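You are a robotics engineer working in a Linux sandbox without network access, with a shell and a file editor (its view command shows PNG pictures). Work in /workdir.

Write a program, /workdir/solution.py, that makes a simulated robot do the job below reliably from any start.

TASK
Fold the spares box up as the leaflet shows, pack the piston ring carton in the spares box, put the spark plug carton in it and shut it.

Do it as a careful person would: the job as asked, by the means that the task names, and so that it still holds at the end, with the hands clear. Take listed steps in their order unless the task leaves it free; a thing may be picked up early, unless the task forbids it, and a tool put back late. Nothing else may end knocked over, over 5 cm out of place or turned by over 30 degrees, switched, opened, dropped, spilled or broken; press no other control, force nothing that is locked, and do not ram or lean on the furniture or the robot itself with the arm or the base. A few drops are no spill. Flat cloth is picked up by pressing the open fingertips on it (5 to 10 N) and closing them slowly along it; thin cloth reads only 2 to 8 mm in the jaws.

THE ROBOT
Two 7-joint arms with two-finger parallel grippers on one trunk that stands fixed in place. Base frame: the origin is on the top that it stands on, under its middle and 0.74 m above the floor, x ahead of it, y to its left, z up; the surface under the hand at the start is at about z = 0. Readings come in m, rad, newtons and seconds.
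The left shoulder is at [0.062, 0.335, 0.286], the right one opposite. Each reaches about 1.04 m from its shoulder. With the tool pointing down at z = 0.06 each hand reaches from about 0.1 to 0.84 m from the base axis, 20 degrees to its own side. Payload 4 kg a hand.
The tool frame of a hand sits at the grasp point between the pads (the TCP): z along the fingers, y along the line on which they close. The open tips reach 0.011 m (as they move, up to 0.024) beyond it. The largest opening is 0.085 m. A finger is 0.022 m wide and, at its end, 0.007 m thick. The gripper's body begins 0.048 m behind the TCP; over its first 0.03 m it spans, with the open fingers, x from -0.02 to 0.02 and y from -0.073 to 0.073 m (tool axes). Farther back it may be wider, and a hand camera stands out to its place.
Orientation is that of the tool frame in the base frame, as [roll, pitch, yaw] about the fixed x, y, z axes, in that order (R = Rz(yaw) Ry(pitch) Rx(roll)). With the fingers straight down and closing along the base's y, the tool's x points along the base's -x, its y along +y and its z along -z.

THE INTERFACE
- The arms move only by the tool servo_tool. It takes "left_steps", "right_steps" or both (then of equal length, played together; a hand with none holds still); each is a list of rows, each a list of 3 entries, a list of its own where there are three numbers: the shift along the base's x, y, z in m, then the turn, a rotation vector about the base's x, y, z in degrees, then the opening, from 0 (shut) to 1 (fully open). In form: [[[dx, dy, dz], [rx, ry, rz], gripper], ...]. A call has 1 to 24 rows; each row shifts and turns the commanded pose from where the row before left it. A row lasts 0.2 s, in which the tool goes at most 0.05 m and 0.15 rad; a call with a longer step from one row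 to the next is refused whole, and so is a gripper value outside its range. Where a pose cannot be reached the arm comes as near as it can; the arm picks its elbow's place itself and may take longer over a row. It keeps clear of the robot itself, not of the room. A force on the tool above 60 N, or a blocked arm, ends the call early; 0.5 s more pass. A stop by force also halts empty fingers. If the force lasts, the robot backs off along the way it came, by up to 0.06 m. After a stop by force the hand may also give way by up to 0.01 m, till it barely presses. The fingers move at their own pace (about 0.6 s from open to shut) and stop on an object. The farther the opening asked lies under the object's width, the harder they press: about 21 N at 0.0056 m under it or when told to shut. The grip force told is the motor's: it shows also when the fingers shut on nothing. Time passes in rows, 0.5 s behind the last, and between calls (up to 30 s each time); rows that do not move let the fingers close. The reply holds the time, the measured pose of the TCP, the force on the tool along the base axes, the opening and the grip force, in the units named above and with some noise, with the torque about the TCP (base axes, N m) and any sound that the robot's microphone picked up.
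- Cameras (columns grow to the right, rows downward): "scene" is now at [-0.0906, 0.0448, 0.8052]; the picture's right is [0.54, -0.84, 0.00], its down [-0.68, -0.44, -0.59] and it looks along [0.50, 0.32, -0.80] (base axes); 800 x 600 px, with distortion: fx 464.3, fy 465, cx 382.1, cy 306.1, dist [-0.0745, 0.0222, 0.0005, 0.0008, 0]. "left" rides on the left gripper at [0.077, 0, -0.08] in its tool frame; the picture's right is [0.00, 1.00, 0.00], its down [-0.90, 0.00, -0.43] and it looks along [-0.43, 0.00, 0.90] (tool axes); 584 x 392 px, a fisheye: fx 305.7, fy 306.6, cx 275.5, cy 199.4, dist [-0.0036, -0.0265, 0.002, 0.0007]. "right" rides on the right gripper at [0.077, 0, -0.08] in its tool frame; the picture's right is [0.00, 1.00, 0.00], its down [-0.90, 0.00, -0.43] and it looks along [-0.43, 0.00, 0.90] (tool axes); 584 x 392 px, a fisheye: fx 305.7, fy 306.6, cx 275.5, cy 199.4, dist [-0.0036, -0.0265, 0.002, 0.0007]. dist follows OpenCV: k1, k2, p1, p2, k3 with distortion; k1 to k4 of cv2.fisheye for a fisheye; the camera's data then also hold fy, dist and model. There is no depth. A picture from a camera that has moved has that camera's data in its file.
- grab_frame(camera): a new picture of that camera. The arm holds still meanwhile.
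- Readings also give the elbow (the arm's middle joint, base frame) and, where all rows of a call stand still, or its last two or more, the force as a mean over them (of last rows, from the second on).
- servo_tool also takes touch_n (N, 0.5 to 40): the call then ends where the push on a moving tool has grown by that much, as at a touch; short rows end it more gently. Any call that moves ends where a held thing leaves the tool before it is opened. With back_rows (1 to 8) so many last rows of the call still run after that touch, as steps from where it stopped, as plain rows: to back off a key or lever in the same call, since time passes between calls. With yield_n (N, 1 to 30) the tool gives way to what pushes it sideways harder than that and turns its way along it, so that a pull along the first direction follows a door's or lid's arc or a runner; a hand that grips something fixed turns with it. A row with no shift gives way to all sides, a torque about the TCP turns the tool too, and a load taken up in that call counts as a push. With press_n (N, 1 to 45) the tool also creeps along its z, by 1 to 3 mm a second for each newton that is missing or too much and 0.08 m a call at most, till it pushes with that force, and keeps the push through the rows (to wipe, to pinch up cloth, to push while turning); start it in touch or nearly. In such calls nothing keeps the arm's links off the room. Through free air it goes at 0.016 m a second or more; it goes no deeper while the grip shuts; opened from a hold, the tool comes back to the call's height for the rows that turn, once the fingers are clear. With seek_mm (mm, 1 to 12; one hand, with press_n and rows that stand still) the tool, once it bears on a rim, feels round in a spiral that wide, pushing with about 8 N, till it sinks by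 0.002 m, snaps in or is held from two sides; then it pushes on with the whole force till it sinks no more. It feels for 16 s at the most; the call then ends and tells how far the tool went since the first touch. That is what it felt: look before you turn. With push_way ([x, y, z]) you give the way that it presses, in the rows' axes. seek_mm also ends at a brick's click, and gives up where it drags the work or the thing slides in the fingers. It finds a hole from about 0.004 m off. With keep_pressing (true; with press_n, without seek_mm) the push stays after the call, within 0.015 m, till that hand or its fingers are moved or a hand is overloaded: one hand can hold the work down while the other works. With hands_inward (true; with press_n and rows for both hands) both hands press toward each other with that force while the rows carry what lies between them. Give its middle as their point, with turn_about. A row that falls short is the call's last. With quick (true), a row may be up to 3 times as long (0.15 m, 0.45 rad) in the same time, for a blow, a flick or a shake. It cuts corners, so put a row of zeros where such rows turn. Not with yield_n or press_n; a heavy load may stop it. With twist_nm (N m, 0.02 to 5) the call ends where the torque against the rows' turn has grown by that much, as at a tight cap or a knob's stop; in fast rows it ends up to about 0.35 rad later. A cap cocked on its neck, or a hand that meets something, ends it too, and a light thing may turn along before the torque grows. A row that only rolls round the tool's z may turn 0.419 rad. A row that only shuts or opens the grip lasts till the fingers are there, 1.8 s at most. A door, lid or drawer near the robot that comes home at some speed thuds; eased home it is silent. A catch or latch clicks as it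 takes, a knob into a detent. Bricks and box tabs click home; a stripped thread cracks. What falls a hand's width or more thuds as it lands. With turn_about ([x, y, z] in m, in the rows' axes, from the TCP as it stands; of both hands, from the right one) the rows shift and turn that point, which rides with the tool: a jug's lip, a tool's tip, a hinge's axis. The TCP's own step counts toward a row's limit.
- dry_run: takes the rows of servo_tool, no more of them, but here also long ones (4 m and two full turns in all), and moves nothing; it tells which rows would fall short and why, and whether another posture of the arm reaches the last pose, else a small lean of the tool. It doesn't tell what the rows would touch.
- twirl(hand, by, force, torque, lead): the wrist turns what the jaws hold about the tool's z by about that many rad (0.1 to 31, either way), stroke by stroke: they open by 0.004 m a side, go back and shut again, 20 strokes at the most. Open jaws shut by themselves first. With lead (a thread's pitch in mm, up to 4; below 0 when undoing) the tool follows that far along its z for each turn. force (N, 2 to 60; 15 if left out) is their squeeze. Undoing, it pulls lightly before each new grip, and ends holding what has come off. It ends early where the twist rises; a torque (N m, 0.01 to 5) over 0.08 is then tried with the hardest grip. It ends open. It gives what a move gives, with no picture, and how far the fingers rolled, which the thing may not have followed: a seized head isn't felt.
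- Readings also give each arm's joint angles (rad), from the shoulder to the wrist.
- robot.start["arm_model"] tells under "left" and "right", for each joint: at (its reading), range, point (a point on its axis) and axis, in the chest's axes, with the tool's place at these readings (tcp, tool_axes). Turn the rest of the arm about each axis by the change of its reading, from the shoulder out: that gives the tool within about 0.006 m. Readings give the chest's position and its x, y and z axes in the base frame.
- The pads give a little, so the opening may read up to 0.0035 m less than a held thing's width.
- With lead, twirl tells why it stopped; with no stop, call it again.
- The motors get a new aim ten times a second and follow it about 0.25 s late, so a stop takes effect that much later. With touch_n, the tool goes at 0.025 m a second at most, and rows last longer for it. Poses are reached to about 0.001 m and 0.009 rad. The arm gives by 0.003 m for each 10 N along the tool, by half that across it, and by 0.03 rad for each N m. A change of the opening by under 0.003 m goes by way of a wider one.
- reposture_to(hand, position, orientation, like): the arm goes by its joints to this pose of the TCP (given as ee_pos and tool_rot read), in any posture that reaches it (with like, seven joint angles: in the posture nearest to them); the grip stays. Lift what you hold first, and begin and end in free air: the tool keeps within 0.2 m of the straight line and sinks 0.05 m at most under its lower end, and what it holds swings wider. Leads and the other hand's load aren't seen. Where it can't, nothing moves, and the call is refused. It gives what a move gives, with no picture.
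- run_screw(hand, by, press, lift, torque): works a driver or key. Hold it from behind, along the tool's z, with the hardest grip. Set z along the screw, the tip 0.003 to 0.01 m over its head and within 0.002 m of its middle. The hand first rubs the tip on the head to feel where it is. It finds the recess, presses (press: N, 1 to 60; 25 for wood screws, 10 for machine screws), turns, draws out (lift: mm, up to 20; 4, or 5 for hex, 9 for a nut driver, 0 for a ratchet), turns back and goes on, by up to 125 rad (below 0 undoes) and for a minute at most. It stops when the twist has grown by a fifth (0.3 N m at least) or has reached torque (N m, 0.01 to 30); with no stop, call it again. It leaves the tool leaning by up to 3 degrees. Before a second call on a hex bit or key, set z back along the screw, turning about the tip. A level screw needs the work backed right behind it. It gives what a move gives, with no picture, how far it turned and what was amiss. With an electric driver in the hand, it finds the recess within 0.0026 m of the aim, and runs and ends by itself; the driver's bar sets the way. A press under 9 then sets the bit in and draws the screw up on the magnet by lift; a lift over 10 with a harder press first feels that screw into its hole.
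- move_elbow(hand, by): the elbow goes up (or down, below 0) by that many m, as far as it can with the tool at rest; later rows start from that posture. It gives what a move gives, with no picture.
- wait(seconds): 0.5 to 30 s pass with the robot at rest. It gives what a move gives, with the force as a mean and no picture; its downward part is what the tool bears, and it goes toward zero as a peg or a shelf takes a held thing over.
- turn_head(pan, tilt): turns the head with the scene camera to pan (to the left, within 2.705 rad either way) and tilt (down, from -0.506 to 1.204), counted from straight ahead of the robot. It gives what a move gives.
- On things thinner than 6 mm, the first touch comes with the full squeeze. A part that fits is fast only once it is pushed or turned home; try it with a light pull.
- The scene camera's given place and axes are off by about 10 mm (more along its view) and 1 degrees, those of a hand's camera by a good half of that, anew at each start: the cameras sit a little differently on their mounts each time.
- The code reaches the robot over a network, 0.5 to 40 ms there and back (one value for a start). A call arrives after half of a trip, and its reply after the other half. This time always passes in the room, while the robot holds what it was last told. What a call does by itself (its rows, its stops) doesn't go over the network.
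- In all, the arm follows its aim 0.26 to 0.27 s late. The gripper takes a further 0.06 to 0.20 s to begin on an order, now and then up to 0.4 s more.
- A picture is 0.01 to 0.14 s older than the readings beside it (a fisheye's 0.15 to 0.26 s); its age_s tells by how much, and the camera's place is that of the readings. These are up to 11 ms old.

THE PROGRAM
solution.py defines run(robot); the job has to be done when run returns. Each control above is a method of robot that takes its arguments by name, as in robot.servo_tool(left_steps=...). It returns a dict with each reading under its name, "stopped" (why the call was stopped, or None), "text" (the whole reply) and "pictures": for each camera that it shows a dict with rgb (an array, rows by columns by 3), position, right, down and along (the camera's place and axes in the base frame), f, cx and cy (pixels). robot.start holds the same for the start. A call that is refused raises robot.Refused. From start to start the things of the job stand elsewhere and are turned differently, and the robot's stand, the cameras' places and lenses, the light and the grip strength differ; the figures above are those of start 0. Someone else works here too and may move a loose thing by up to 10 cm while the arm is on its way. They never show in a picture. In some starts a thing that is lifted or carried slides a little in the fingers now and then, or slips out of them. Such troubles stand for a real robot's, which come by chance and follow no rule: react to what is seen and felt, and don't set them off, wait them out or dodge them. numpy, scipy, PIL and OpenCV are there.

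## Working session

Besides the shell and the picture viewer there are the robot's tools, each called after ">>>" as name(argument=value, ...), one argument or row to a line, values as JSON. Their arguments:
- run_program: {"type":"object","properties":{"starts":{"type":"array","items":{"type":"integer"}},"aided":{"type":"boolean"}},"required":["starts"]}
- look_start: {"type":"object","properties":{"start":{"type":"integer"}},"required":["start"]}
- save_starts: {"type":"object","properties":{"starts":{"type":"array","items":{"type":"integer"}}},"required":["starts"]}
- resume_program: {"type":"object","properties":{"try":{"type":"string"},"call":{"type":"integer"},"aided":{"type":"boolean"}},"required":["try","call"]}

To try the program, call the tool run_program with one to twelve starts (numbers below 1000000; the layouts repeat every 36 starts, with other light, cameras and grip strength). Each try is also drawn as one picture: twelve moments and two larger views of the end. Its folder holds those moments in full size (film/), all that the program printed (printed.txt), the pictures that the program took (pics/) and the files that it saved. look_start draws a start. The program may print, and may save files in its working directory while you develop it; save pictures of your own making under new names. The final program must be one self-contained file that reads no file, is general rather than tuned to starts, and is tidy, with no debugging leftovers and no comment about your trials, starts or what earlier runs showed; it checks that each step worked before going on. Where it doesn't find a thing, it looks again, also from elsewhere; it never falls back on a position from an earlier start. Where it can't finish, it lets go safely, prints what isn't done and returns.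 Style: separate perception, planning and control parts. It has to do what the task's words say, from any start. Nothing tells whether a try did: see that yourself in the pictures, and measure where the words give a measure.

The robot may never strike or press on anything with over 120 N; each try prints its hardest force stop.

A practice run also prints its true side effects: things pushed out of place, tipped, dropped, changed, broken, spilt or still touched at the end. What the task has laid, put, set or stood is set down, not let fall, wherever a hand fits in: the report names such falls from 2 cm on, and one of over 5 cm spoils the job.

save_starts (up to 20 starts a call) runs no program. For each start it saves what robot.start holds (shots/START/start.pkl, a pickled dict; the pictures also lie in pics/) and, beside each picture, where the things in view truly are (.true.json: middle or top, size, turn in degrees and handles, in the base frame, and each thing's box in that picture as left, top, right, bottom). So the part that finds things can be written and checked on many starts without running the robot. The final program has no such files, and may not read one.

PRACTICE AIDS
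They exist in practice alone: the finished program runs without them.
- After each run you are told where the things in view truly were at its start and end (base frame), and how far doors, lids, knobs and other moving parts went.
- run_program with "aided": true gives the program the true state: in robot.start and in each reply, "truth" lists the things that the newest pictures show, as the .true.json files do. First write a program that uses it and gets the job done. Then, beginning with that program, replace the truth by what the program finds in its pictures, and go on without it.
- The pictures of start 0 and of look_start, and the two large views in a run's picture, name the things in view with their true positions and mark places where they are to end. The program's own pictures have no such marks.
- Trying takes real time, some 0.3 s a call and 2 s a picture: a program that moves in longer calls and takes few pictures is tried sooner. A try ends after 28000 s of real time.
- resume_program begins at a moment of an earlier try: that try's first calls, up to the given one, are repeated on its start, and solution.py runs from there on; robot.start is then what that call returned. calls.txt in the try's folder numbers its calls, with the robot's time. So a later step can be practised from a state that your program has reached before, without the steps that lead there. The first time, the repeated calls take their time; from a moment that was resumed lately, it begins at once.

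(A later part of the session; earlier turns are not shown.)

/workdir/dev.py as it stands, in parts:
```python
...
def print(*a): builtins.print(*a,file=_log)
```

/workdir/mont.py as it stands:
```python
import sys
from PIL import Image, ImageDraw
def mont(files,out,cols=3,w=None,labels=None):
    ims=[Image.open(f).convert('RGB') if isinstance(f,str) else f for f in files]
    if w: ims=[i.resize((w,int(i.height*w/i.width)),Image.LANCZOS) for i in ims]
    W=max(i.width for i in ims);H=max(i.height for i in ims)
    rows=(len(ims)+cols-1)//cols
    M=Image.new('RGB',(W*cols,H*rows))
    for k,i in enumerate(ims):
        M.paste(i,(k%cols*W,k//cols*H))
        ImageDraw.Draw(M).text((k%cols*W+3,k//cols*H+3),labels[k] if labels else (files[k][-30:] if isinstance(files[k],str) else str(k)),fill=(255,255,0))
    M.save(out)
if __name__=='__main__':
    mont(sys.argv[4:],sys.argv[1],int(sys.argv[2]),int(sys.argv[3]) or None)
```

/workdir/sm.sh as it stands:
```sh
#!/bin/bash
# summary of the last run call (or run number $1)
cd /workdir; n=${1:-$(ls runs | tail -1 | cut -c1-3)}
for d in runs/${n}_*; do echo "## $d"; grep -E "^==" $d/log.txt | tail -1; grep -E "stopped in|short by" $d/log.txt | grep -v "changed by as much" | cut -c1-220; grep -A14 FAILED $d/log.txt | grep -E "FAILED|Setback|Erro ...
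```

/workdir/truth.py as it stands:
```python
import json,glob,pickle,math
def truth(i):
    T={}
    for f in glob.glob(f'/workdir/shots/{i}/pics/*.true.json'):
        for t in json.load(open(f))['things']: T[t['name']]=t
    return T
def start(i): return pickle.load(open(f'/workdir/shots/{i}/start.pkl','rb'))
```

>>> run_program(
  starts=[3,9,13,22,30,31],
  aided=true,
)

```text
start 3: the program ran to its end; ended at 50 s after 27 calls; force stops 0; side effects: none; picture: runs/044_start3/film.png
truly, at the start (base frame, m): spares box middle [0.261, 0.509, 0.002], turned 44.0 degrees; piston ring carton middle [0.518, 0.384, 0.009], turned 108.0 degrees; spares box inside top [0.26, 0.511, 0.003], turned 44.0 degrees; spark plug carton middle [0.619, 0.249, 0.011], turned -9.0 degrees; box leaflet middle [0.232, 0.059, 0.133], turned 137.0 degrees; sweet wrapper middle [0.514, 0.076, 0.0], its own corners [[0.527, 0.094, 0.0], [0.492, 0.075, 0.0], [0.5, 0.059, 0.0], [0.535, 0.078, 0.0]], 100% lying open; pebble middle [0.52, 0.099, 0.002], turned -175.0 degrees; spares box right front ear middle [0.41, 0.516, 0.002], turned to -0.0 degrees (shut 90.0, open 0.0); spares box right side middle [0.343, 0.587, 0.002], turned to -0.0 degrees (shut 90.0, open 0.0); spares box right back ear middle [0.276, 0.657, 0.002], turned to 0.0 degrees (shut 90.0, open 0.0); spares box front wall middle [0.328, 0.439, 0.002], turned to -0.0 degrees (shut 90.0, open 0.0); spares box wall top middle [0.348, 0.418, 0.002], turned to -0.0 degrees (shut 90.0, open 0.0); spares box inner wall middle [0.368, 0.397, 0.002], turned to -0.0 degrees (shut 90.0, open 0.0); spares box back wall middle [0.194, 0.58, 0.002], turned to -0.0 degrees (shut 90.0, open 0.0);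 spares box right lid wing middle [0.202, 0.719, 0.002], turned to 0.0 degrees (shut 90.0, open 0.0); spares box left front ear middle [0.247, 0.362, 0.002], turned to -0.0 degrees (shut 90.0, open 0.0)
truly, at the end (base frame, m): spares box middle [0.261, 0.509, 0.002], turned 44.0 degrees; piston ring carton middle [0.648, 0.097, 0.009], turned -135.0 degrees; spares box inside top [0.26, 0.511, 0.003], turned 44.0 degrees; spark plug carton middle [0.655, 0.194, 0.011], turned -13.0 degrees; fallen leaf middle [0.768, 0.214, 0.002], turned 100.0 degrees; pebble middle [0.52, 0.099, 0.002], turned -175.0 degrees; bottle cap middle [0.587, -0.474, 0.194], turned 135.0 degrees; sweet wrapper middle [0.514, 0.076, 0.0], its own corners [[0.527, 0.094, 0.0], [0.492, 0.075, 0.0], [0.5, 0.059, 0.0], [0.535, 0.078, 0.0]], 100% lying open; fallen leaf middle [0.785, 0.106, 0.002], turned 18.0 degrees; spares box inner wall middle [0.368, 0.397, 0.002], turned to -0.0 degrees (shut 90.0, open 0.0); solvent bottle middle [0.587, -0.474, 0.099], turned 135.0 degrees; spares box wall top middle [0.348, 0.418, 0.002], turned to -0.0 degrees (shut 90.0, open 0.0); spares box right front ear middle [0.41, 0.516, 0.002], turned to -0.0 degrees (shut 90.0, open 0.0); spares box front wall middle [0.328, 0.439, 0.002], turned to -0.0 degrees (shut 90.0, open 0.0); spares box left front ear middle [0.247, 0.362, 0.002], turned to -0.0 degrees (shut 90.0, open 0.0); wash pan middle [0.75, -0.311, 0.051], turned 135.0 degrees
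truly, parts that move: spares box right front ear turns from 90 (shut) to 0 (open) degrees: -0 at the start, -0 to -0 on the way, -0 at the end; spares box right side turns from 90 (shut) to 0 (open) degrees: -0 at the start, -0 to -0 on the way, -0 at the end; spares box right back ear turns from 90 (shut) to 0 (open) degrees: 0 at the start, 0 to 0 on the way, 0 at the end; spares box front wall turns from 90 (shut) to 0 (open) degrees: -0 at the start, -0 to -0 on the way, -0 at the end; spares box wall top turns from 90 (shut) to 0 (open) degrees: -0 at the start, -0 to -0 on the way, -0 at the end; spares box inner wall turns from 90 (shut) to 0 (open) degrees: -0 at the start, -0 to -0 on the way, -0 at the end; spares box back wall turns from 90 (shut) to 0 (open) degrees: -0 at the start, -0 to -0 on the way, -0 at the end; spares box right lid wing turns from 90 (shut) to 0 (open) degrees: 0 at the start, 0 to 0 on the way, 0 at the end

start 9: the program ran to its end; ended at 158 s after 77 calls; force stops 0; side effects: spares box is still touched; picture: runs/044_start9/film.png
truly, at the start (base frame, m): spares box middle [0.368, 0.335, 0.002], turned 69.0 degrees; piston ring carton middle [0.627, 0.042, 0.009], turned 23.0 degrees; spares box inside top [0.367, 0.336, 0.003], turned 69.0 degrees; spark plug carton middle [0.512, 0.129, 0.011], turned 132.0 degrees; bottle cap middle [0.587, -0.615, 0.194], turned 135.0 degrees; solvent bottle middle [0.587, -0.615, 0.099], turned 135.0 degrees; spares box right side middle [0.408, 0.44, 0.002], turned to 0.0 degrees (shut 90.0, open 0.0); spares box right back ear middle [0.318, 0.475, 0.002], turned to 0.0 degrees (shut 90.0, open 0.0); spares box right front ear middle [0.499, 0.405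, 0.002], turned to -0.0 degrees (shut 90.0, open 0.0); spares box back wall middle [0.277, 0.37, 0.002], turned to -0.0 degrees (shut 90.0, open 0.0); wash pan middle [0.75, -0.453, 0.051], turned 135.0 degrees; spares box front wall middle [0.459, 0.301, 0.002], turned to -0.0 degrees (shut 90.0, open 0.0); spares box right lid wing middle [0.224, 0.498, 0.002], turned to 0.0 degrees (shut 90.0, open 0.0); spares box wall top middle [0.486, 0.291, 0.002], turned to -0.0 degrees (shut 90.0, open 0.0); spares box lid middle [0.191, 0.403, 0.002], turned to 0.0 degrees (shut 90.0, open 0.0); spares box inner wall middle [0.513, 0.28, 0.002], turned to -0.0 degrees (shut 90.0, open 0.0)
truly, at the end (base frame, m): spares box middle [0.455, 0.285, 0.001], turned 45.0 degrees; piston ring carton middle [0.627, 0.042, 0.009], turned 23.0 degrees; spares box inside top [0.454, 0.287, 0.003], turned 45.0 degrees; spark plug carton middle [0.676, 0.123, 0.011], turned 135.0 degrees; spares box right side middle [0.517, 0.348, 0.027], turned to 86.5 degrees (shut 90.0, open 0.0); spares box left side middle [0.393, 0.223, 0.027], turned to 85.9 degrees (shut 90.0, open 0.0); spares box right back ear middle [0.453, 0.42, 0.027], turned to -12.6 degrees (shut 90.0, open 0.0); spares box back wall middle [0.386, 0.354, 0.002], turned to 0.1 degrees (shut 90.0, open 0.0); spares box front wall middle [0.524, 0.217, 0.002], turned to 0.1 degrees (shut 90.0, open 0.0); spares box right front ear middle [0.59, 0.285, 0.027], turned to -12.6 degrees (shut 90.0, open 0.0); spares box left front ear middle [0.458, 0.151, 0.027], turned to -10.7 degrees (shut 90.0, open 0.0); spares box left back ear middle [0.321, 0.286, 0.027], turned to -10.6 degrees (shut 90.0, open 0.0); spares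 box wall top middle [0.545, 0.197, 0.002], turned to -0.0 degrees (shut 90.0, open 0.0); spares box inner wall middle [0.565, 0.177, 0.002], turned to -0.0 degrees (shut 90.0, open 0.0); spares box lid middle [0.32, 0.418, 0.002], turned to -0.1 degrees (shut 90.0, open 0.0); spares box right lid wing middle [0.389, 0.493, 0.002], turned to 0.0 degrees (shut 90.0, open 0.0)
truly, parts that move: spares box right side turns from 90 (shut) to 0 (open) degrees: 0 at the start, 0 to 146.5 on the way, 86.5 at the end; spares box right back ear turns from 90 (shut) to 0 (open) degrees: 0 at the start, -27.9 to 0 on the way, -12.6 at the end; spares box right front ear turns from 90 (shut) to 0 (open) degrees: -0 at the start, -27.9 to -0 on the way, -12.6 at the end; spares box back wall turns from 90 (shut) to 0 (open) degrees: -0 at the start, -0.1 to 0.1 on the way, 0.1 at the end; spares box front wall turns from 90 (shut) to 0 (open) degrees: -0 at the start, -0 to 0.1 on the way, 0.1 at the end; spares box right lid wing turns from 90 (shut) to 0 (open) degrees: 0 at the start, 0 to 0 on the way, 0 at the end; spares box wall top turns from 90 (shut) to 0 (open) degrees: -0 at the start, -0 to -0 on the way, -0 at the end; spares box lid turns from 90 (shut) to 0 (open) degrees: 0 at the start, -0.1 to 0.1 on the way, -0.1 at the end

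start 13: the program ran to its end; ended at 186 s after 90 calls; force stops 0; side effects: spares box is still touched; picture: runs/044_start13/film.png
truly, at the start (base frame, m): spares box middle [0.346, 0.274, 0.002], turned 49.0 degrees; piston ring carton middle [0.608, 0.089, 0.009], turned -91.0 degrees; spares box inside top [0.344, 0.275, 0.003], turned 49.0 degrees; spark plug carton middle [0.697, 0.143, 0.011], turned 152.0 degrees; bottle cap middle [0.587, -0.615, 0.194], turned 135.0 degrees; solvent bottle middle [0.587, -0.615, 0.099], turned 135.0 degrees; spares box right side middle [0.42, 0.358, 0.002], turned to -0.0 degrees (shut 90.0, open 0.0); spares box right back ear middle [0.347, 0.422, 0.002], turned to 0.0 degrees (shut 90.0, open 0.0); wash pan middle [0.75, -0.453, 0.051], turned 135.0 degrees; spares box right front ear middle [0.493, 0.293, 0.002], turned to -0.0 degrees (shut 90.0, open 0.0); spares box right lid wing middle [0.269, 0.477, 0.002], turned to 0.0 degrees (shut 90.0, open 0.0); spares box back wall middle [0.273, 0.338, 0.002], turned to -0.0 degrees (shut 90.0, open 0.0); spares box front wall middle [0.419, 0.21, 0.002], turned to -0.0 degrees (shut 90.0, open 0.0); spares box wall top middle [0.44, 0.19, 0.002], turned to -0.0 degrees (shut 90.0, open 0.0); spares box lid middle [0.204, 0.399, 0.002], turned to 0.0 degrees (shut 90.0, open 0.0); spares box inner wall middle [0.461, 0.172, 0.002], turned to -0.0 degrees (shut 90.0, open 0.0)
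truly, at the end (base frame, m): spares box middle [0.456, 0.288, 0.002], turned 45.0 degrees; piston ring carton middle [0.648, 0.081, 0.009], turned -45.0 degrees; spares box inside top [0.455, 0.289, 0.003], turned 45.0 degrees; spark plug carton middle [0.697, 0.143, 0.011], turned 152.0 degrees; spares box right side middle [0.519, 0.351, 0.027], turned to 85.6 degrees (shut 90.0, open 0.0); spares box left back ear middle [0.367, 0.293, 0.029], turned to 93.0 degrees (shut 90.0, open 0.0); spares box left side middle [0.394, 0.226, 0.027], turned to 86.6 degrees (shut 90.0, open 0.0); spares box right back ear middle [0.454, 0.422, 0.027], turned to -10.2 degrees (shut 90.0, open 0.0); spares box right front ear middle [0.591, 0.286, 0.027], turned to -10.2 degrees (shut 90.0, open 0.0); spares box back wall middle [0.387, 0.357, 0.002], turned to 0.1 degrees (shut 90.0, open 0.0); spares box front wall middle [0.525, 0.219, 0.002], turned to 0.1 degrees (shut 90.0, open 0.0); spares box wall top middle [0.546, 0.199, 0.002], turned to -0.0 degrees (shut 90.0, open 0.0); spares box left front ear middle [0.459, 0.153, 0.027], turned to -11.7 degrees (shut 90.0, open 0.0); spares box inner wall middle [0.566, 0.179, 0.002], turned to -0.0 degrees (shut 90.0, open 0.0); spares box left lid wing middle [0.249, 0.352, 0.002], turned to 0.1 degrees (shut 90.0, open 0.0); spares box lid middle [0.322, 0.421, 0.002], turned to -0.1 degrees (shut 90.0, open 0.0)
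truly, parts that move: spares box right side turns from 90 (shut) to 0 (open) degrees: -0 at the start, -0 to 145 on the way, 85.6 at the end; spares box right back ear turns from 90 (shut) to 0 (open) degrees: 0 at the start, -24.4 to 0 on the way, -10.2 at the end; spares box right front ear turns from 90 (shut) to 0 (open) degrees: -0 at the start, -24.4 to -0 on the way, -10.2 at the end; spares box right lid wing turns from 90 (shut) to 0 (open) degrees: 0 at the start, 0 to 0 on the way, 0 at the end; spares box back wall turns from 90 (shut) to 0 (open) degrees: -0 at the start, -0 to 0.1 on the way, 0.1 at the end; spares box front wall turns from 90 (shut) to 0 (open) degrees: -0 at the start, -0 to 0.1 on the way, 0.1 at the end; spares box wall top turns from 90 (shut) to 0 (open) degrees: -0 at the start, -0 to -0 on the way, -0 at the end; spares box lid turns from 90 (shut) to 0 (open) degrees: 0 at the start, -0.1 to 0 on the way, -0.1 at the end

start 22: the program ran to its end; ended at 330 s after 160 calls; force stops 0; side effects: none; picture: runs/044_start22/film.png
truly, at the start (base frame, m): spares box middle [0.327, 0.364, 0.002], turned 31.0 degrees; piston ring carton middle [0.451, 0.102, 0.009], turned 69.0 degrees; spares box inside top [0.326, 0.365, 0.003], turned 31.0 degrees; spark plug carton middle [0.545, 0.046, 0.011], turned 9.0 degrees; bottle cap middle [0.587, -0.615, 0.194], turned 135.0 degrees; solvent bottle middle [0.587, -0.615, 0.099], turned 135.0 degrees; spares box right back ear middle [0.373, 0.504, 0.002], turned to 0.0 degrees (shut 90.0, open 0.0); spares box right lid wing middle [0.315, 0.581, 0.002], turned to 0.0 degrees (shut 90.0, open 0.0); spares box right side middle [0.423, 0.421, 0.002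], turned to -0.0 degrees (shut 90.0, open 0.0); wash pan middle [0.75, -0.453, 0.051], turned 135.0 degrees; spares box back wall middle [0.277, 0.447, 0.002], turned to -0.0 degrees (shut 90.0, open 0.0); spares box lid middle [0.23, 0.526, 0.002], turned to -0.0 degrees (shut 90.0, open 0.0); spares box right front ear middle [0.473, 0.338, 0.002], turned to -0.0 degrees (shut 90.0, open 0.0); spares box lid flap middle [0.185, 0.601, 0.002], turned to 0.0 degrees (shut 90.0, open 0.0); spares box front wall middle [0.377, 0.28, 0.002], turned to -0.0 degrees (shut 90.0, open 0.0); spares box left lid wing middle [0.141, 0.477, 0.002], turned to 0.0 degrees (shut 90.0, open 0.0)
truly, at the end (base frame, m): spares box middle [0.457, 0.286, 0.002], turned 45.0 degrees; piston ring carton middle [0.648, 0.094, 0.009], turned -135.0 degrees; spares box inside top [0.456, 0.288, 0.003], turned 45.0 degrees; spark plug carton middle [0.545, 0.046, 0.011], turned 9.0 degrees; spares box wall top middle [0.505, 0.238, 0.053], turned to 80.7 degrees (shut 90.0, open 0.0); spares box inner wall middle [0.502, 0.24, 0.028], turned to 98.4 degrees (shut 90.0, open 0.0); spares box front wall middle [0.507, 0.235, 0.027], turned to 89.5 degrees (shut 90.0, open 0.0); spares box right front ear middle [0.546, 0.278, 0.028], turned to 89.6 degrees (shut 90.0, open 0.0); spares box left side middle [0.395, 0.225, 0.027], turned to 89.7 degrees (shut 90.0, open 0.0); spares box right side middle [0.519, 0.348, 0.027], turned to 88.9 degrees (shut 90.0, open 0.0); spares box left back ear middle [0.368, 0.294, 0.027], turned to 91.3 degrees (shut 90.0, open 0.0); spares box right back ear middle [0.45, 0.376, 0.028], turned to 89.8 degrees (shut 90.0, open 0.0); spares box back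 wall middle [0.388, 0.356, 0.002], turned to -0.0 degrees (shut 90.0, open 0.0); spares box lid middle [0.324, 0.421, 0.002], turned to 0.0 degrees (shut 90.0, open 0.0); pebble middle [0.52, -0.042, 0.002], turned -175.0 degrees; spares box left lid wing middle [0.25, 0.352, 0.002], turned to 0.1 degrees (shut 90.0, open 0.0)
truly, parts that move: spares box right back ear turns from 90 (shut) to 0 (open) degrees: 0 at the start, -22.8 to 167 on the way, 89.8 at the end; spares box right lid wing turns from 90 (shut) to 0 (open) degrees: 0 at the start, 0 to 0 on the way, 0 at the end; spares box right side turns from 90 (shut) to 0 (open) degrees: -0 at the start, -0 to 144.4 on the way, 88.9 at the end; spares box back wall turns from 90 (shut) to 0 (open) degrees: -0 at the start, -0.3 to 0.2 on the way, -0 at the end; spares box lid turns from 90 (shut) to 0 (open) degrees: -0 at the start, -0.2 to 0.2 on the way, 0 at the end; spares box right front ear turns from 90 (shut) to 0 (open) degrees: -0 at the start, -22.8 to 170.9 on the way, 89.6 at the end; spares box lid flap turns from 90 (shut) to 0 (open) degrees: 0 at the start, 0 to 0 on the way, 0 at the end; spares box front wall turns from 90 (shut) to 0 (open) degrees: -0 at the start, -0 to 90.5 on the way, 89.5 at the end

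start 30: the program ran to its end; ended at 80 s after 41 calls; force stops 0; side effects: none; picture: runs/044_start30/film.png
truly, at the start (base frame, m): spares box middle [0.385, 0.372, 0.002], turned 10.0 degrees; piston ring carton middle [0.621, 0.177, 0.009], turned 28.0 degrees; spares box inside top [0.385, 0.373, 0.003], turned 10.0 degrees; spark plug carton middle [0.635, 0.292, 0.011], turned 162.0 degrees; box leaflet middle [0.213, 0.085, 0.133], turned 127.0 degrees; spares box right back ear middle [0.479, 0.486, 0.002], turned to 0.0 degrees (shut 90.0, open 0.0); spares box right lid wing middle [0.452, 0.579, 0.002], turned to 0.0 degrees (shut 90.0, open 0.0); spares box back wall middle [0.368, 0.468, 0.002], turned to -0.0 degrees (shut 90.0, open 0.0); spares box lid middle [0.353, 0.558, 0.002], turned to -0.0 degrees (shut 90.0, open 0.0); spares box right side middle [0.495, 0.391, 0.002], turned to -0.0 degrees (shut 90.0, open 0.0); sweet wrapper middle [0.514, 0.006, 0.0], its own corners [[0.527, 0.023, 0.0], [0.492, 0.004, 0.0], [0.5, -0.012, 0.0], [0.535, 0.007, 0.0]], 100% lying open; pebble middle [0.52, 0.029, 0.002], turned -175.0 degrees; spares box lid flap middle [0.338, 0.644, 0.002], turned to 0.0 degrees (shut 90.0, open 0.0); spares box inner wall middle [0.411, 0.219, 0.002], turned to 0.0 degrees (shut 90.0, open 0.0); spares box wall top middle [0.407, 0.247, 0.002], turned to -0.0 degrees (shut 90.0, open 0.0); spares box left lid wing middle [0.252, 0.544, 0.002], turned to 0.0 degrees (shut 90.0, open 0.0)
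truly, at the end (base frame, m): spares box middle [0.385, 0.372, 0.002], turned 10.0 degrees; piston ring carton middle [0.646, 0.095, 0.009], turned 45.0 degrees; spares box inside top [0.385, 0.373, 0.003], turned 10.0 degrees; spark plug carton middle [0.704, 0.152, 0.011], turned 135.0 degrees; spares box right side middle [0.495, 0.391, 0.002], turned to -0.0 degrees (shut 90.0, open 0.0); spares box left side middle [0.274, 0.353, 0.002], turned to -0.0 degrees (shut 90.0, open 0.0); spares box front wall middle [0.402, 0.276, 0.002], turned to -0.0 degrees (shut 90.0, open 0.0); spares box right back ear middle [0.479, 0.486, 0.002], turned to 0.0 degrees (shut 90.0, open 0.0); spares box right front ear middle [0.512, 0.295, 0.002], turned to -0.0 degrees (shut 90.0, open 0.0); spares box left front ear middle [0.291, 0.257, 0.002], turned to -0.0 degrees (shut 90.0, open 0.0); spares box wall top middle [0.407, 0.247, 0.002], turned to -0.0 degrees (shut 90.0, open 0.0); spares box back wall middle [0.368, 0.468, 0.002], turned to -0.0 degrees (shut 90.0, open 0.0); spares box left back ear middle [0.258, 0.448, 0.002], turned to 0.0 degrees (shut 90.0, open 0.0); spares box inner wall middle [0.411, 0.219, 0.002], turned to 0.0 degrees (shut 90.0, open 0.0); spares box right lid wing middle [0.452, 0.579, 0.002], turned to 0.0 degrees (shut 90.0, open 0.0); spares box lid middle [0.353, 0.558, 0.002], turned to -0.0 degrees (shut 90.0, open 0.0)
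truly, parts that move: spares box right back ear turns from 90 (shut) to 0 (open) degrees: 0 at the start, 0 to 0 on the way, 0 at the end; spares box right lid wing turns from 90 (shut) to 0 (open) degrees: 0 at the start, 0 to 0 on the way, 0 at the end; spares box back wall turns from 90 (shut) to 0 (open) degrees: -0 at the start, -0 to -0 on the way, -0 at the end; spares box lid turns from 90 (shut) to 0 (open) degrees: -0 at the start, -0 to -0 on the way, -0 at the end; spares box right side turns from 90 (shut) to 0 (open) degrees: -0 at the start, -0 to -0 on the way, -0 at the end; spares box lid flap turns from 90 (shut) to 0 (open) degrees: 0 at the start, 0 to 0 on the way, 0 at the end; spares box inner wall turns from 90 (shut) to 0 (open) degrees: 0 at the start, 0 to 0 on the way, 0 at the end; spares box wall top turns from 90 (shut) to 0 (open) degrees: -0 at the start, -0 to -0 on the way, -0 at the end

start 31: the program ran to its end; ended at 24 s after 11 calls; force stops 0; side effects: none; picture: runs/044_start31/film.png
truly, at the start (base frame, m): spares box middle [0.305, 0.321, 0.002], turned 49.0 degrees; piston ring carton middle [0.45, 0.12, 0.009], turned -32.0 degrees; spares box inside top [0.303, 0.322, 0.003], turned 49.0 degrees; spark plug carton middle [0.67, -0.003, 0.011], turned 75.0 degrees; bottle cap middle [0.587, -0.615, 0.194], turned 135.0 degrees; solvent bottle middle [0.587, -0.615, 0.099], turned 135.0 degrees; spares box right front ear middle [0.452, 0.342, 0.002], turned to -0.0 degrees (shut 90.0, open 0.0); spares box right side middle [0.378, 0.406, 0.002], turned to -0.0 degrees (shut 90.0, open 0.0); wash pan middle [0.75, -0.453, 0.051], turned 135.0 degrees; spares box right back ear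 middle [0.305, 0.469, 0.002], turned to 0.0 degrees (shut 90.0, open 0.0); spares box front wall middle [0.378, 0.257, 0.002], turned to -0.0 degrees (shut 90.0, open 0.0); spares box wall top middle [0.4, 0.238, 0.002], turned to -0.0 degrees (shut 90.0, open 0.0); spares box inner wall middle [0.421, 0.22, 0.002], turned to -0.0 degrees (shut 90.0, open 0.0); spares box back wall middle [0.231, 0.385, 0.002], turned to -0.0 degrees (shut 90.0, open 0.0); spares box right lid wing middle [0.226, 0.524, 0.002], turned to 0.0 degrees (shut 90.0, open 0.0); spares box left front ear middle [0.305, 0.173, 0.002], turned to -0.0 degrees (shut 90.0, open 0.0)
truly, at the end (base frame, m): spares box middle [0.305, 0.321, 0.002], turned 49.0 degrees; piston ring carton middle [0.45, 0.12, 0.009], turned -32.0 degrees; spares box inside top [0.303, 0.322, 0.003], turned 49.0 degrees; spark plug carton middle [0.67, -0.003, 0.011], turned 75.0 degrees; fallen leaf middle [0.768, 0.073, 0.002], turned 100.0 degrees; pebble middle [0.52, -0.042, 0.002], turned -175.0 degrees; bottle cap middle [0.587, -0.615, 0.194], turned 135.0 degrees; fallen leaf middle [0.785, -0.036, 0.002], turned 18.0 degrees; sweet wrapper middle [0.514, -0.065, 0.0], its own corners [[0.527, -0.048, 0.0], [0.492, -0.067, 0.0], [0.5, -0.082, 0.0], [0.535, -0.064, 0.0]], 100% lying open; spares box inner wall middle [0.421, 0.22, 0.002], turned to -0.0 degrees (shut 90.0, open 0.0); spares box wall top middle [0.4, 0.238, 0.002], turned to -0.0 degrees (shut 90.0, open 0.0); solvent bottle middle [0.587, -0.615, 0.099], turned 135.0 degrees; spares box front wall middle [0.378, 0.257, 0.002], turned to -0.0 degrees (shut 90.0, open 0.0); spares box right front ear middle [0.452, 0.342, 0.002], turned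 to -0.0 degrees (shut 90.0, open 0.0); wash pan middle [0.75, -0.453, 0.051], turned 135.0 degrees; spares box left front ear middle [0.305, 0.173, 0.002], turned to -0.0 degrees (shut 90.0, open 0.0)
truly, parts that move: spares box right front ear turns from 90 (shut) to 0 (open) degrees: -0 at the start, -0 to -0 on the way, -0 at the end; spares box right side turns from 90 (shut) to 0 (open) degrees: -0 at the start, -0 to -0 on the way, -0 at the end; spares box right back ear turns from 90 (shut) to 0 (open) degrees: 0 at the start, 0 to 0 on the way, 0 at the end; spares box front wall turns from 90 (shut) to 0 (open) degrees: -0 at the start, -0 to -0 on the way, -0 at the end; spares box wall top turns from 90 (shut) to 0 (open) degrees: -0 at the start, -0 to -0 on the way, -0 at the end; spares box inner wall turns from 90 (shut) to 0 (open) degrees: -0 at the start, -0 to -0 on the way, -0 at the end; spares box back wall turns from 90 (shut) to 0 (open) degrees: -0 at the start, -0 to -0 on the way, -0 at the end; spares box right lid wing turns from 90 (shut) to 0 (open) degrees: 0 at the start, 0 to 0 on the way, 0 at the end
```

```bash
cd /workdir; ./sm.sh
```

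```text
## runs/044_start13
== near ears 175s fs=86 ffe=-10 fbe=-10 ns=87 nfe=-12 nbe=93
90 186s fly/fly r(-36,-76,79) w28 right hand out of reach, approached as far as the arm can: row 1 (row 1: the arm would meet the other arm; short by 0.008 m and 0.0 rad)
FAILED near ears lf.watch.fly(hand, jaws(0.118, -0.05, -0.05, 0.07, 18))
    raise Setback(f"the {hand} hand was stopped or fell short")
core.Setback: the right hand was stopped or fell short
## runs/044_start22
== draw2 302s fw=90 wt=81 iw=98 fs=89 ffe=90 fbe=90 ns=90 nfe=90 nbe=91
148 308s roll_front r(68,-19,7.8) F(-3,1,0) w18 wt=70 iw=104 stopped in row 5 (right hand): the held thing left the tool; the commanded pose is now the measured one
160 330s draw_by_front r(69,-18,55) F(11,-2,-2) w30 right hand out of reach, approached as far as the arm can: row 2 (row 2: the arm would meet the other arm; short by 0.017 m and 0.0 rad)
FAILED draw2 ne 87, in go
    raise Setback(f"the {hand} hand was stopped or fell short")
core.Setback: the right hand was stopped or fell short
## runs/044_start3
== park 39s 
FAILED park Traceback (most recent call last):
    raise Setback(f"the fingers missed the {carton.name}")
core.Setback: the fingers missed the spark plug carton
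## runs/044_start30
== far side 67s 
41 80s fly/fly r(15,-25,64) right hand out of reach, approached as far as the arm can: row 17 (row 17: the arm would meet the other arm; short by 0.016 m and 0.0 rad)
FAILED far side .fly(hand, tip_pose(self.frame, point, R, opening))
    raise Setback(f"the {hand} hand was stopped or fell short")
core.Setback: the right hand was stopped or fell short
## runs/044_start31
== park 21s 
11 24s fly/fly l(399,52,216) left hand out of reach, approached as far as the arm can: row 5 (row 5: joint 1 at its end (1 is at the shoulder); short by 0.022 m and 0.017 rad)
FAILED park elf.fly(hand, viewpoint(hand, target, distance, camera))
    raise Setback(f"the {hand} hand was stopped or fell short")
core.Setback: the left hand was stopped or fell short
## runs/044_start9
== near side 143s fs=86 ffe=-13 fbe=-13 ns=86 nfe=-11 nbe=-11
77 158s fly/fly r(1.6,-115,86) right hand out of reach, approached as far as the arm can: row 2 (row 2: the arm would meet the other arm; short by 0.014 m and 0.0 rad)
FAILED near side /core.py", line 821, in right_aside
    raise Setback(f"the {hand} hand was stopped or fell short")
core.Setback: the right hand was stopped or fell short
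```

```bash
cd /workdir; python3 - <<'E'
from truth import *
import numpy as np, glob, pickle
np.set_printoptions(precision=2,suppress=True,linewidth=200)
s=start(31)
for h in('left','right'):
    m=s['arm_model'][h]; print(h,np.array(m['range']).T, np.array(m['at']), np.array(m['axis'][0]))
for i in range(0,36,3): s=start(i); print(i,np.array(s['left_joint angles']),np.array(s['right_joint angles']))
E
cat runs/044_start3/log.txt | cut -c1-140 | sed -n 11,30p; tail -22 runs/044_start22/log.txt | head -14 | cut -c1-150; cat runs/044_start31/calls.txt | tail -3; ls runs/044_start31
```

```text
left [[-3.05 -2.2  -3.05  0.03 -3.05 -2.04 -3.05]
 [ 3.05  2.2   3.05  2.53  3.05  2.04  3.05]] [ 0.64  0.5   1.33  1.6  -0.49  1.43 -2.41] [ 0.  0. -1.]
right [[-3.05 -2.2  -3.05  0.03 -3.05 -2.04 -3.05]
 [ 3.05  2.2   3.05  2.53  3.05  2.04  3.05]] [ 0.16  0.5   0.8   1.46 -0.36  1.33 -2.47] [0. 0. 1.]
0 [ 0.35  0.24  0.96  1.73 -0.21  1.27 -2.48] [ 0.28  0.51  0.87  1.44 -0.39  1.38 -2.54]
3 [-0.22  0.36  0.58  1.38 -0.2   1.46 -2.35] [ 0.88  0.46  0.03  1.46 -0.01  1.22  2.3 ]
6 [-0.13  0.5   0.68  1.39 -0.31  1.36 -2.33] [ 0.25  0.51  0.89  1.43 -0.39  1.39 -2.49]
9 [ 0.55  0.1   0.97  1.76 -0.09  1.32 -2.71] [ 0.17  0.5   0.81  1.46 -0.36  1.34 -2.48]
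12 [ 0.    0.45  0.66  1.55 -0.29  1.24 -2.44] [ 0.81  0.39 -0.    1.5   0.    1.25  2.33]
15 [-0.35  0.46  0.4   1.4  -0.18  1.32 -2.39] [ 0.27  0.48  0.88  1.31 -0.36  1.52 -2.57]
18 [-0.06  0.45  0.55  1.39 -0.23  1.37 -2.53] [ 0.22  0.5   0.76  1.49 -0.35  1.29 -2.57]
21 [-0.58  0.41  0.2   1.4  -0.08  1.35 -2.35] [ 0.27  0.52  0.84  1.49 -0.39  1.31 -2.53]
24 [-0.47  0.32  0.34  1.37 -0.11  1.47 -2.33] [ 0.28  0.49  0.9   1.34 -0.38  1.49 -2.55]
27 [-0.01  0.11  0.61  1.68 -0.06  1.38 -2.52] [ 0.81  0.37  0.    1.39 -0.    1.38  2.33]
30 [ 0.    0.45  0.68  1.48 -0.29  1.32 -2.44] [ 0.83  0.42 -0.01  1.44  0.01  1.28  2.3 ]
33 [-0.05  0.4   0.65  1.47 -0.24  1.36 -2.43] [ 0.25  0.48  0.83  1.39 -0.35  1.42 -2.57]
10 0s find_cartons/view v010_left.pkl
11 24s fly/fly l(582,-15,215) 
12 0s find_cartons/view v012_left.pkl
13 28s fly/fly l(270,98,84) w85 
14 0s pick/confirm_carton v014_left.pkl
15 29s clear_working_room/pick l(269,97,68) w66 
16 31s clear_working_room/pick l(269,98,8.1) w66 
17 33s pick/set_opening l(269,98,5.9) w49 
18 37s put/fly l(565,-9.1,40) w49 
19 40s clear_working_room/put l(566,-8.3,5.6) w49 stopped in row 9 (left hand): the force on the tool changed by as much as was asked; the c
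20 41s put/set_opening l(566,-9.2,7.2) w58 
21 42s put/shift l(566,-9.5,73) w58 
22 0s clear_working_room/confirm_carton v022_left.pkl
23 45s fly/fly l(435,76,92) w85 
24 0s pick/confirm_carton v024_left.pkl
25 47s clear_working_room/pick l(436,76,70) w40 
26 49s clear_working_room/pick l(435,76,9.8) w40 
27 50s pick/set_opening l(435,76,8.1) w12 
FAILED park Traceback (most recent call last):
  File "/workdir/harness.py", line 87, in go
157 326s click_tabs r(69,-17,55) F(14,-6,13) fw=90 wt=80 iw=99 fs=89 heard: click, click
158 326s click_tabs/shift r(70,-22,62) F(13,-1,-12) 
== tabs 300s fw=90 wt=81 iw=98 fs=89 ffe=90 fbe=90 ns=90 nfe=90 nbe=91
159 329s fly/fly r(72,-21,61) F(13,-1,-8) w30 
160 330s draw_by_front r(69,-18,55) F(11,-2,-2) w30 right hand out of reach, approached as far as the arm can: row 2 (row 2: the arm would meet the ot
FAILED draw2 ne 87, in go
    p.stage=name; step(); summary(p)
                  ~~~~^^
  File "/workdir/core.py", line 882, in do
    act()
    ~~~^^
  File "/workdir/core.py", line 895, in <lambda>
    ("draw2", step(lambda: f.draw_by_front(LID_PLACE), -0.1)),
                           ~~~~~~~~~~~~~~~^^^^^^^^^^^
9 21.6 s servo_tool
10 21.6 s grab_frame
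11 23.9 s servo_tool
calls.txt
film
film.png
log.txt
pics
printed.txt
solution.py
states.pkl
v004_left.pkl
v006_left.pkl
v008_left.pkl
v010_left.pkl
```

```bash
cd /workdir; python3 mont.py v/a.png 3 530 $(ls runs/044_start22/film/*|tail -1) $(ls runs/044_start30/film/*|tail -1) $(ls runs/044_start31/film/*|tail -1) $(ls runs/044_start3/pics/*.png|tail -3)
```

```text
(no output)
```

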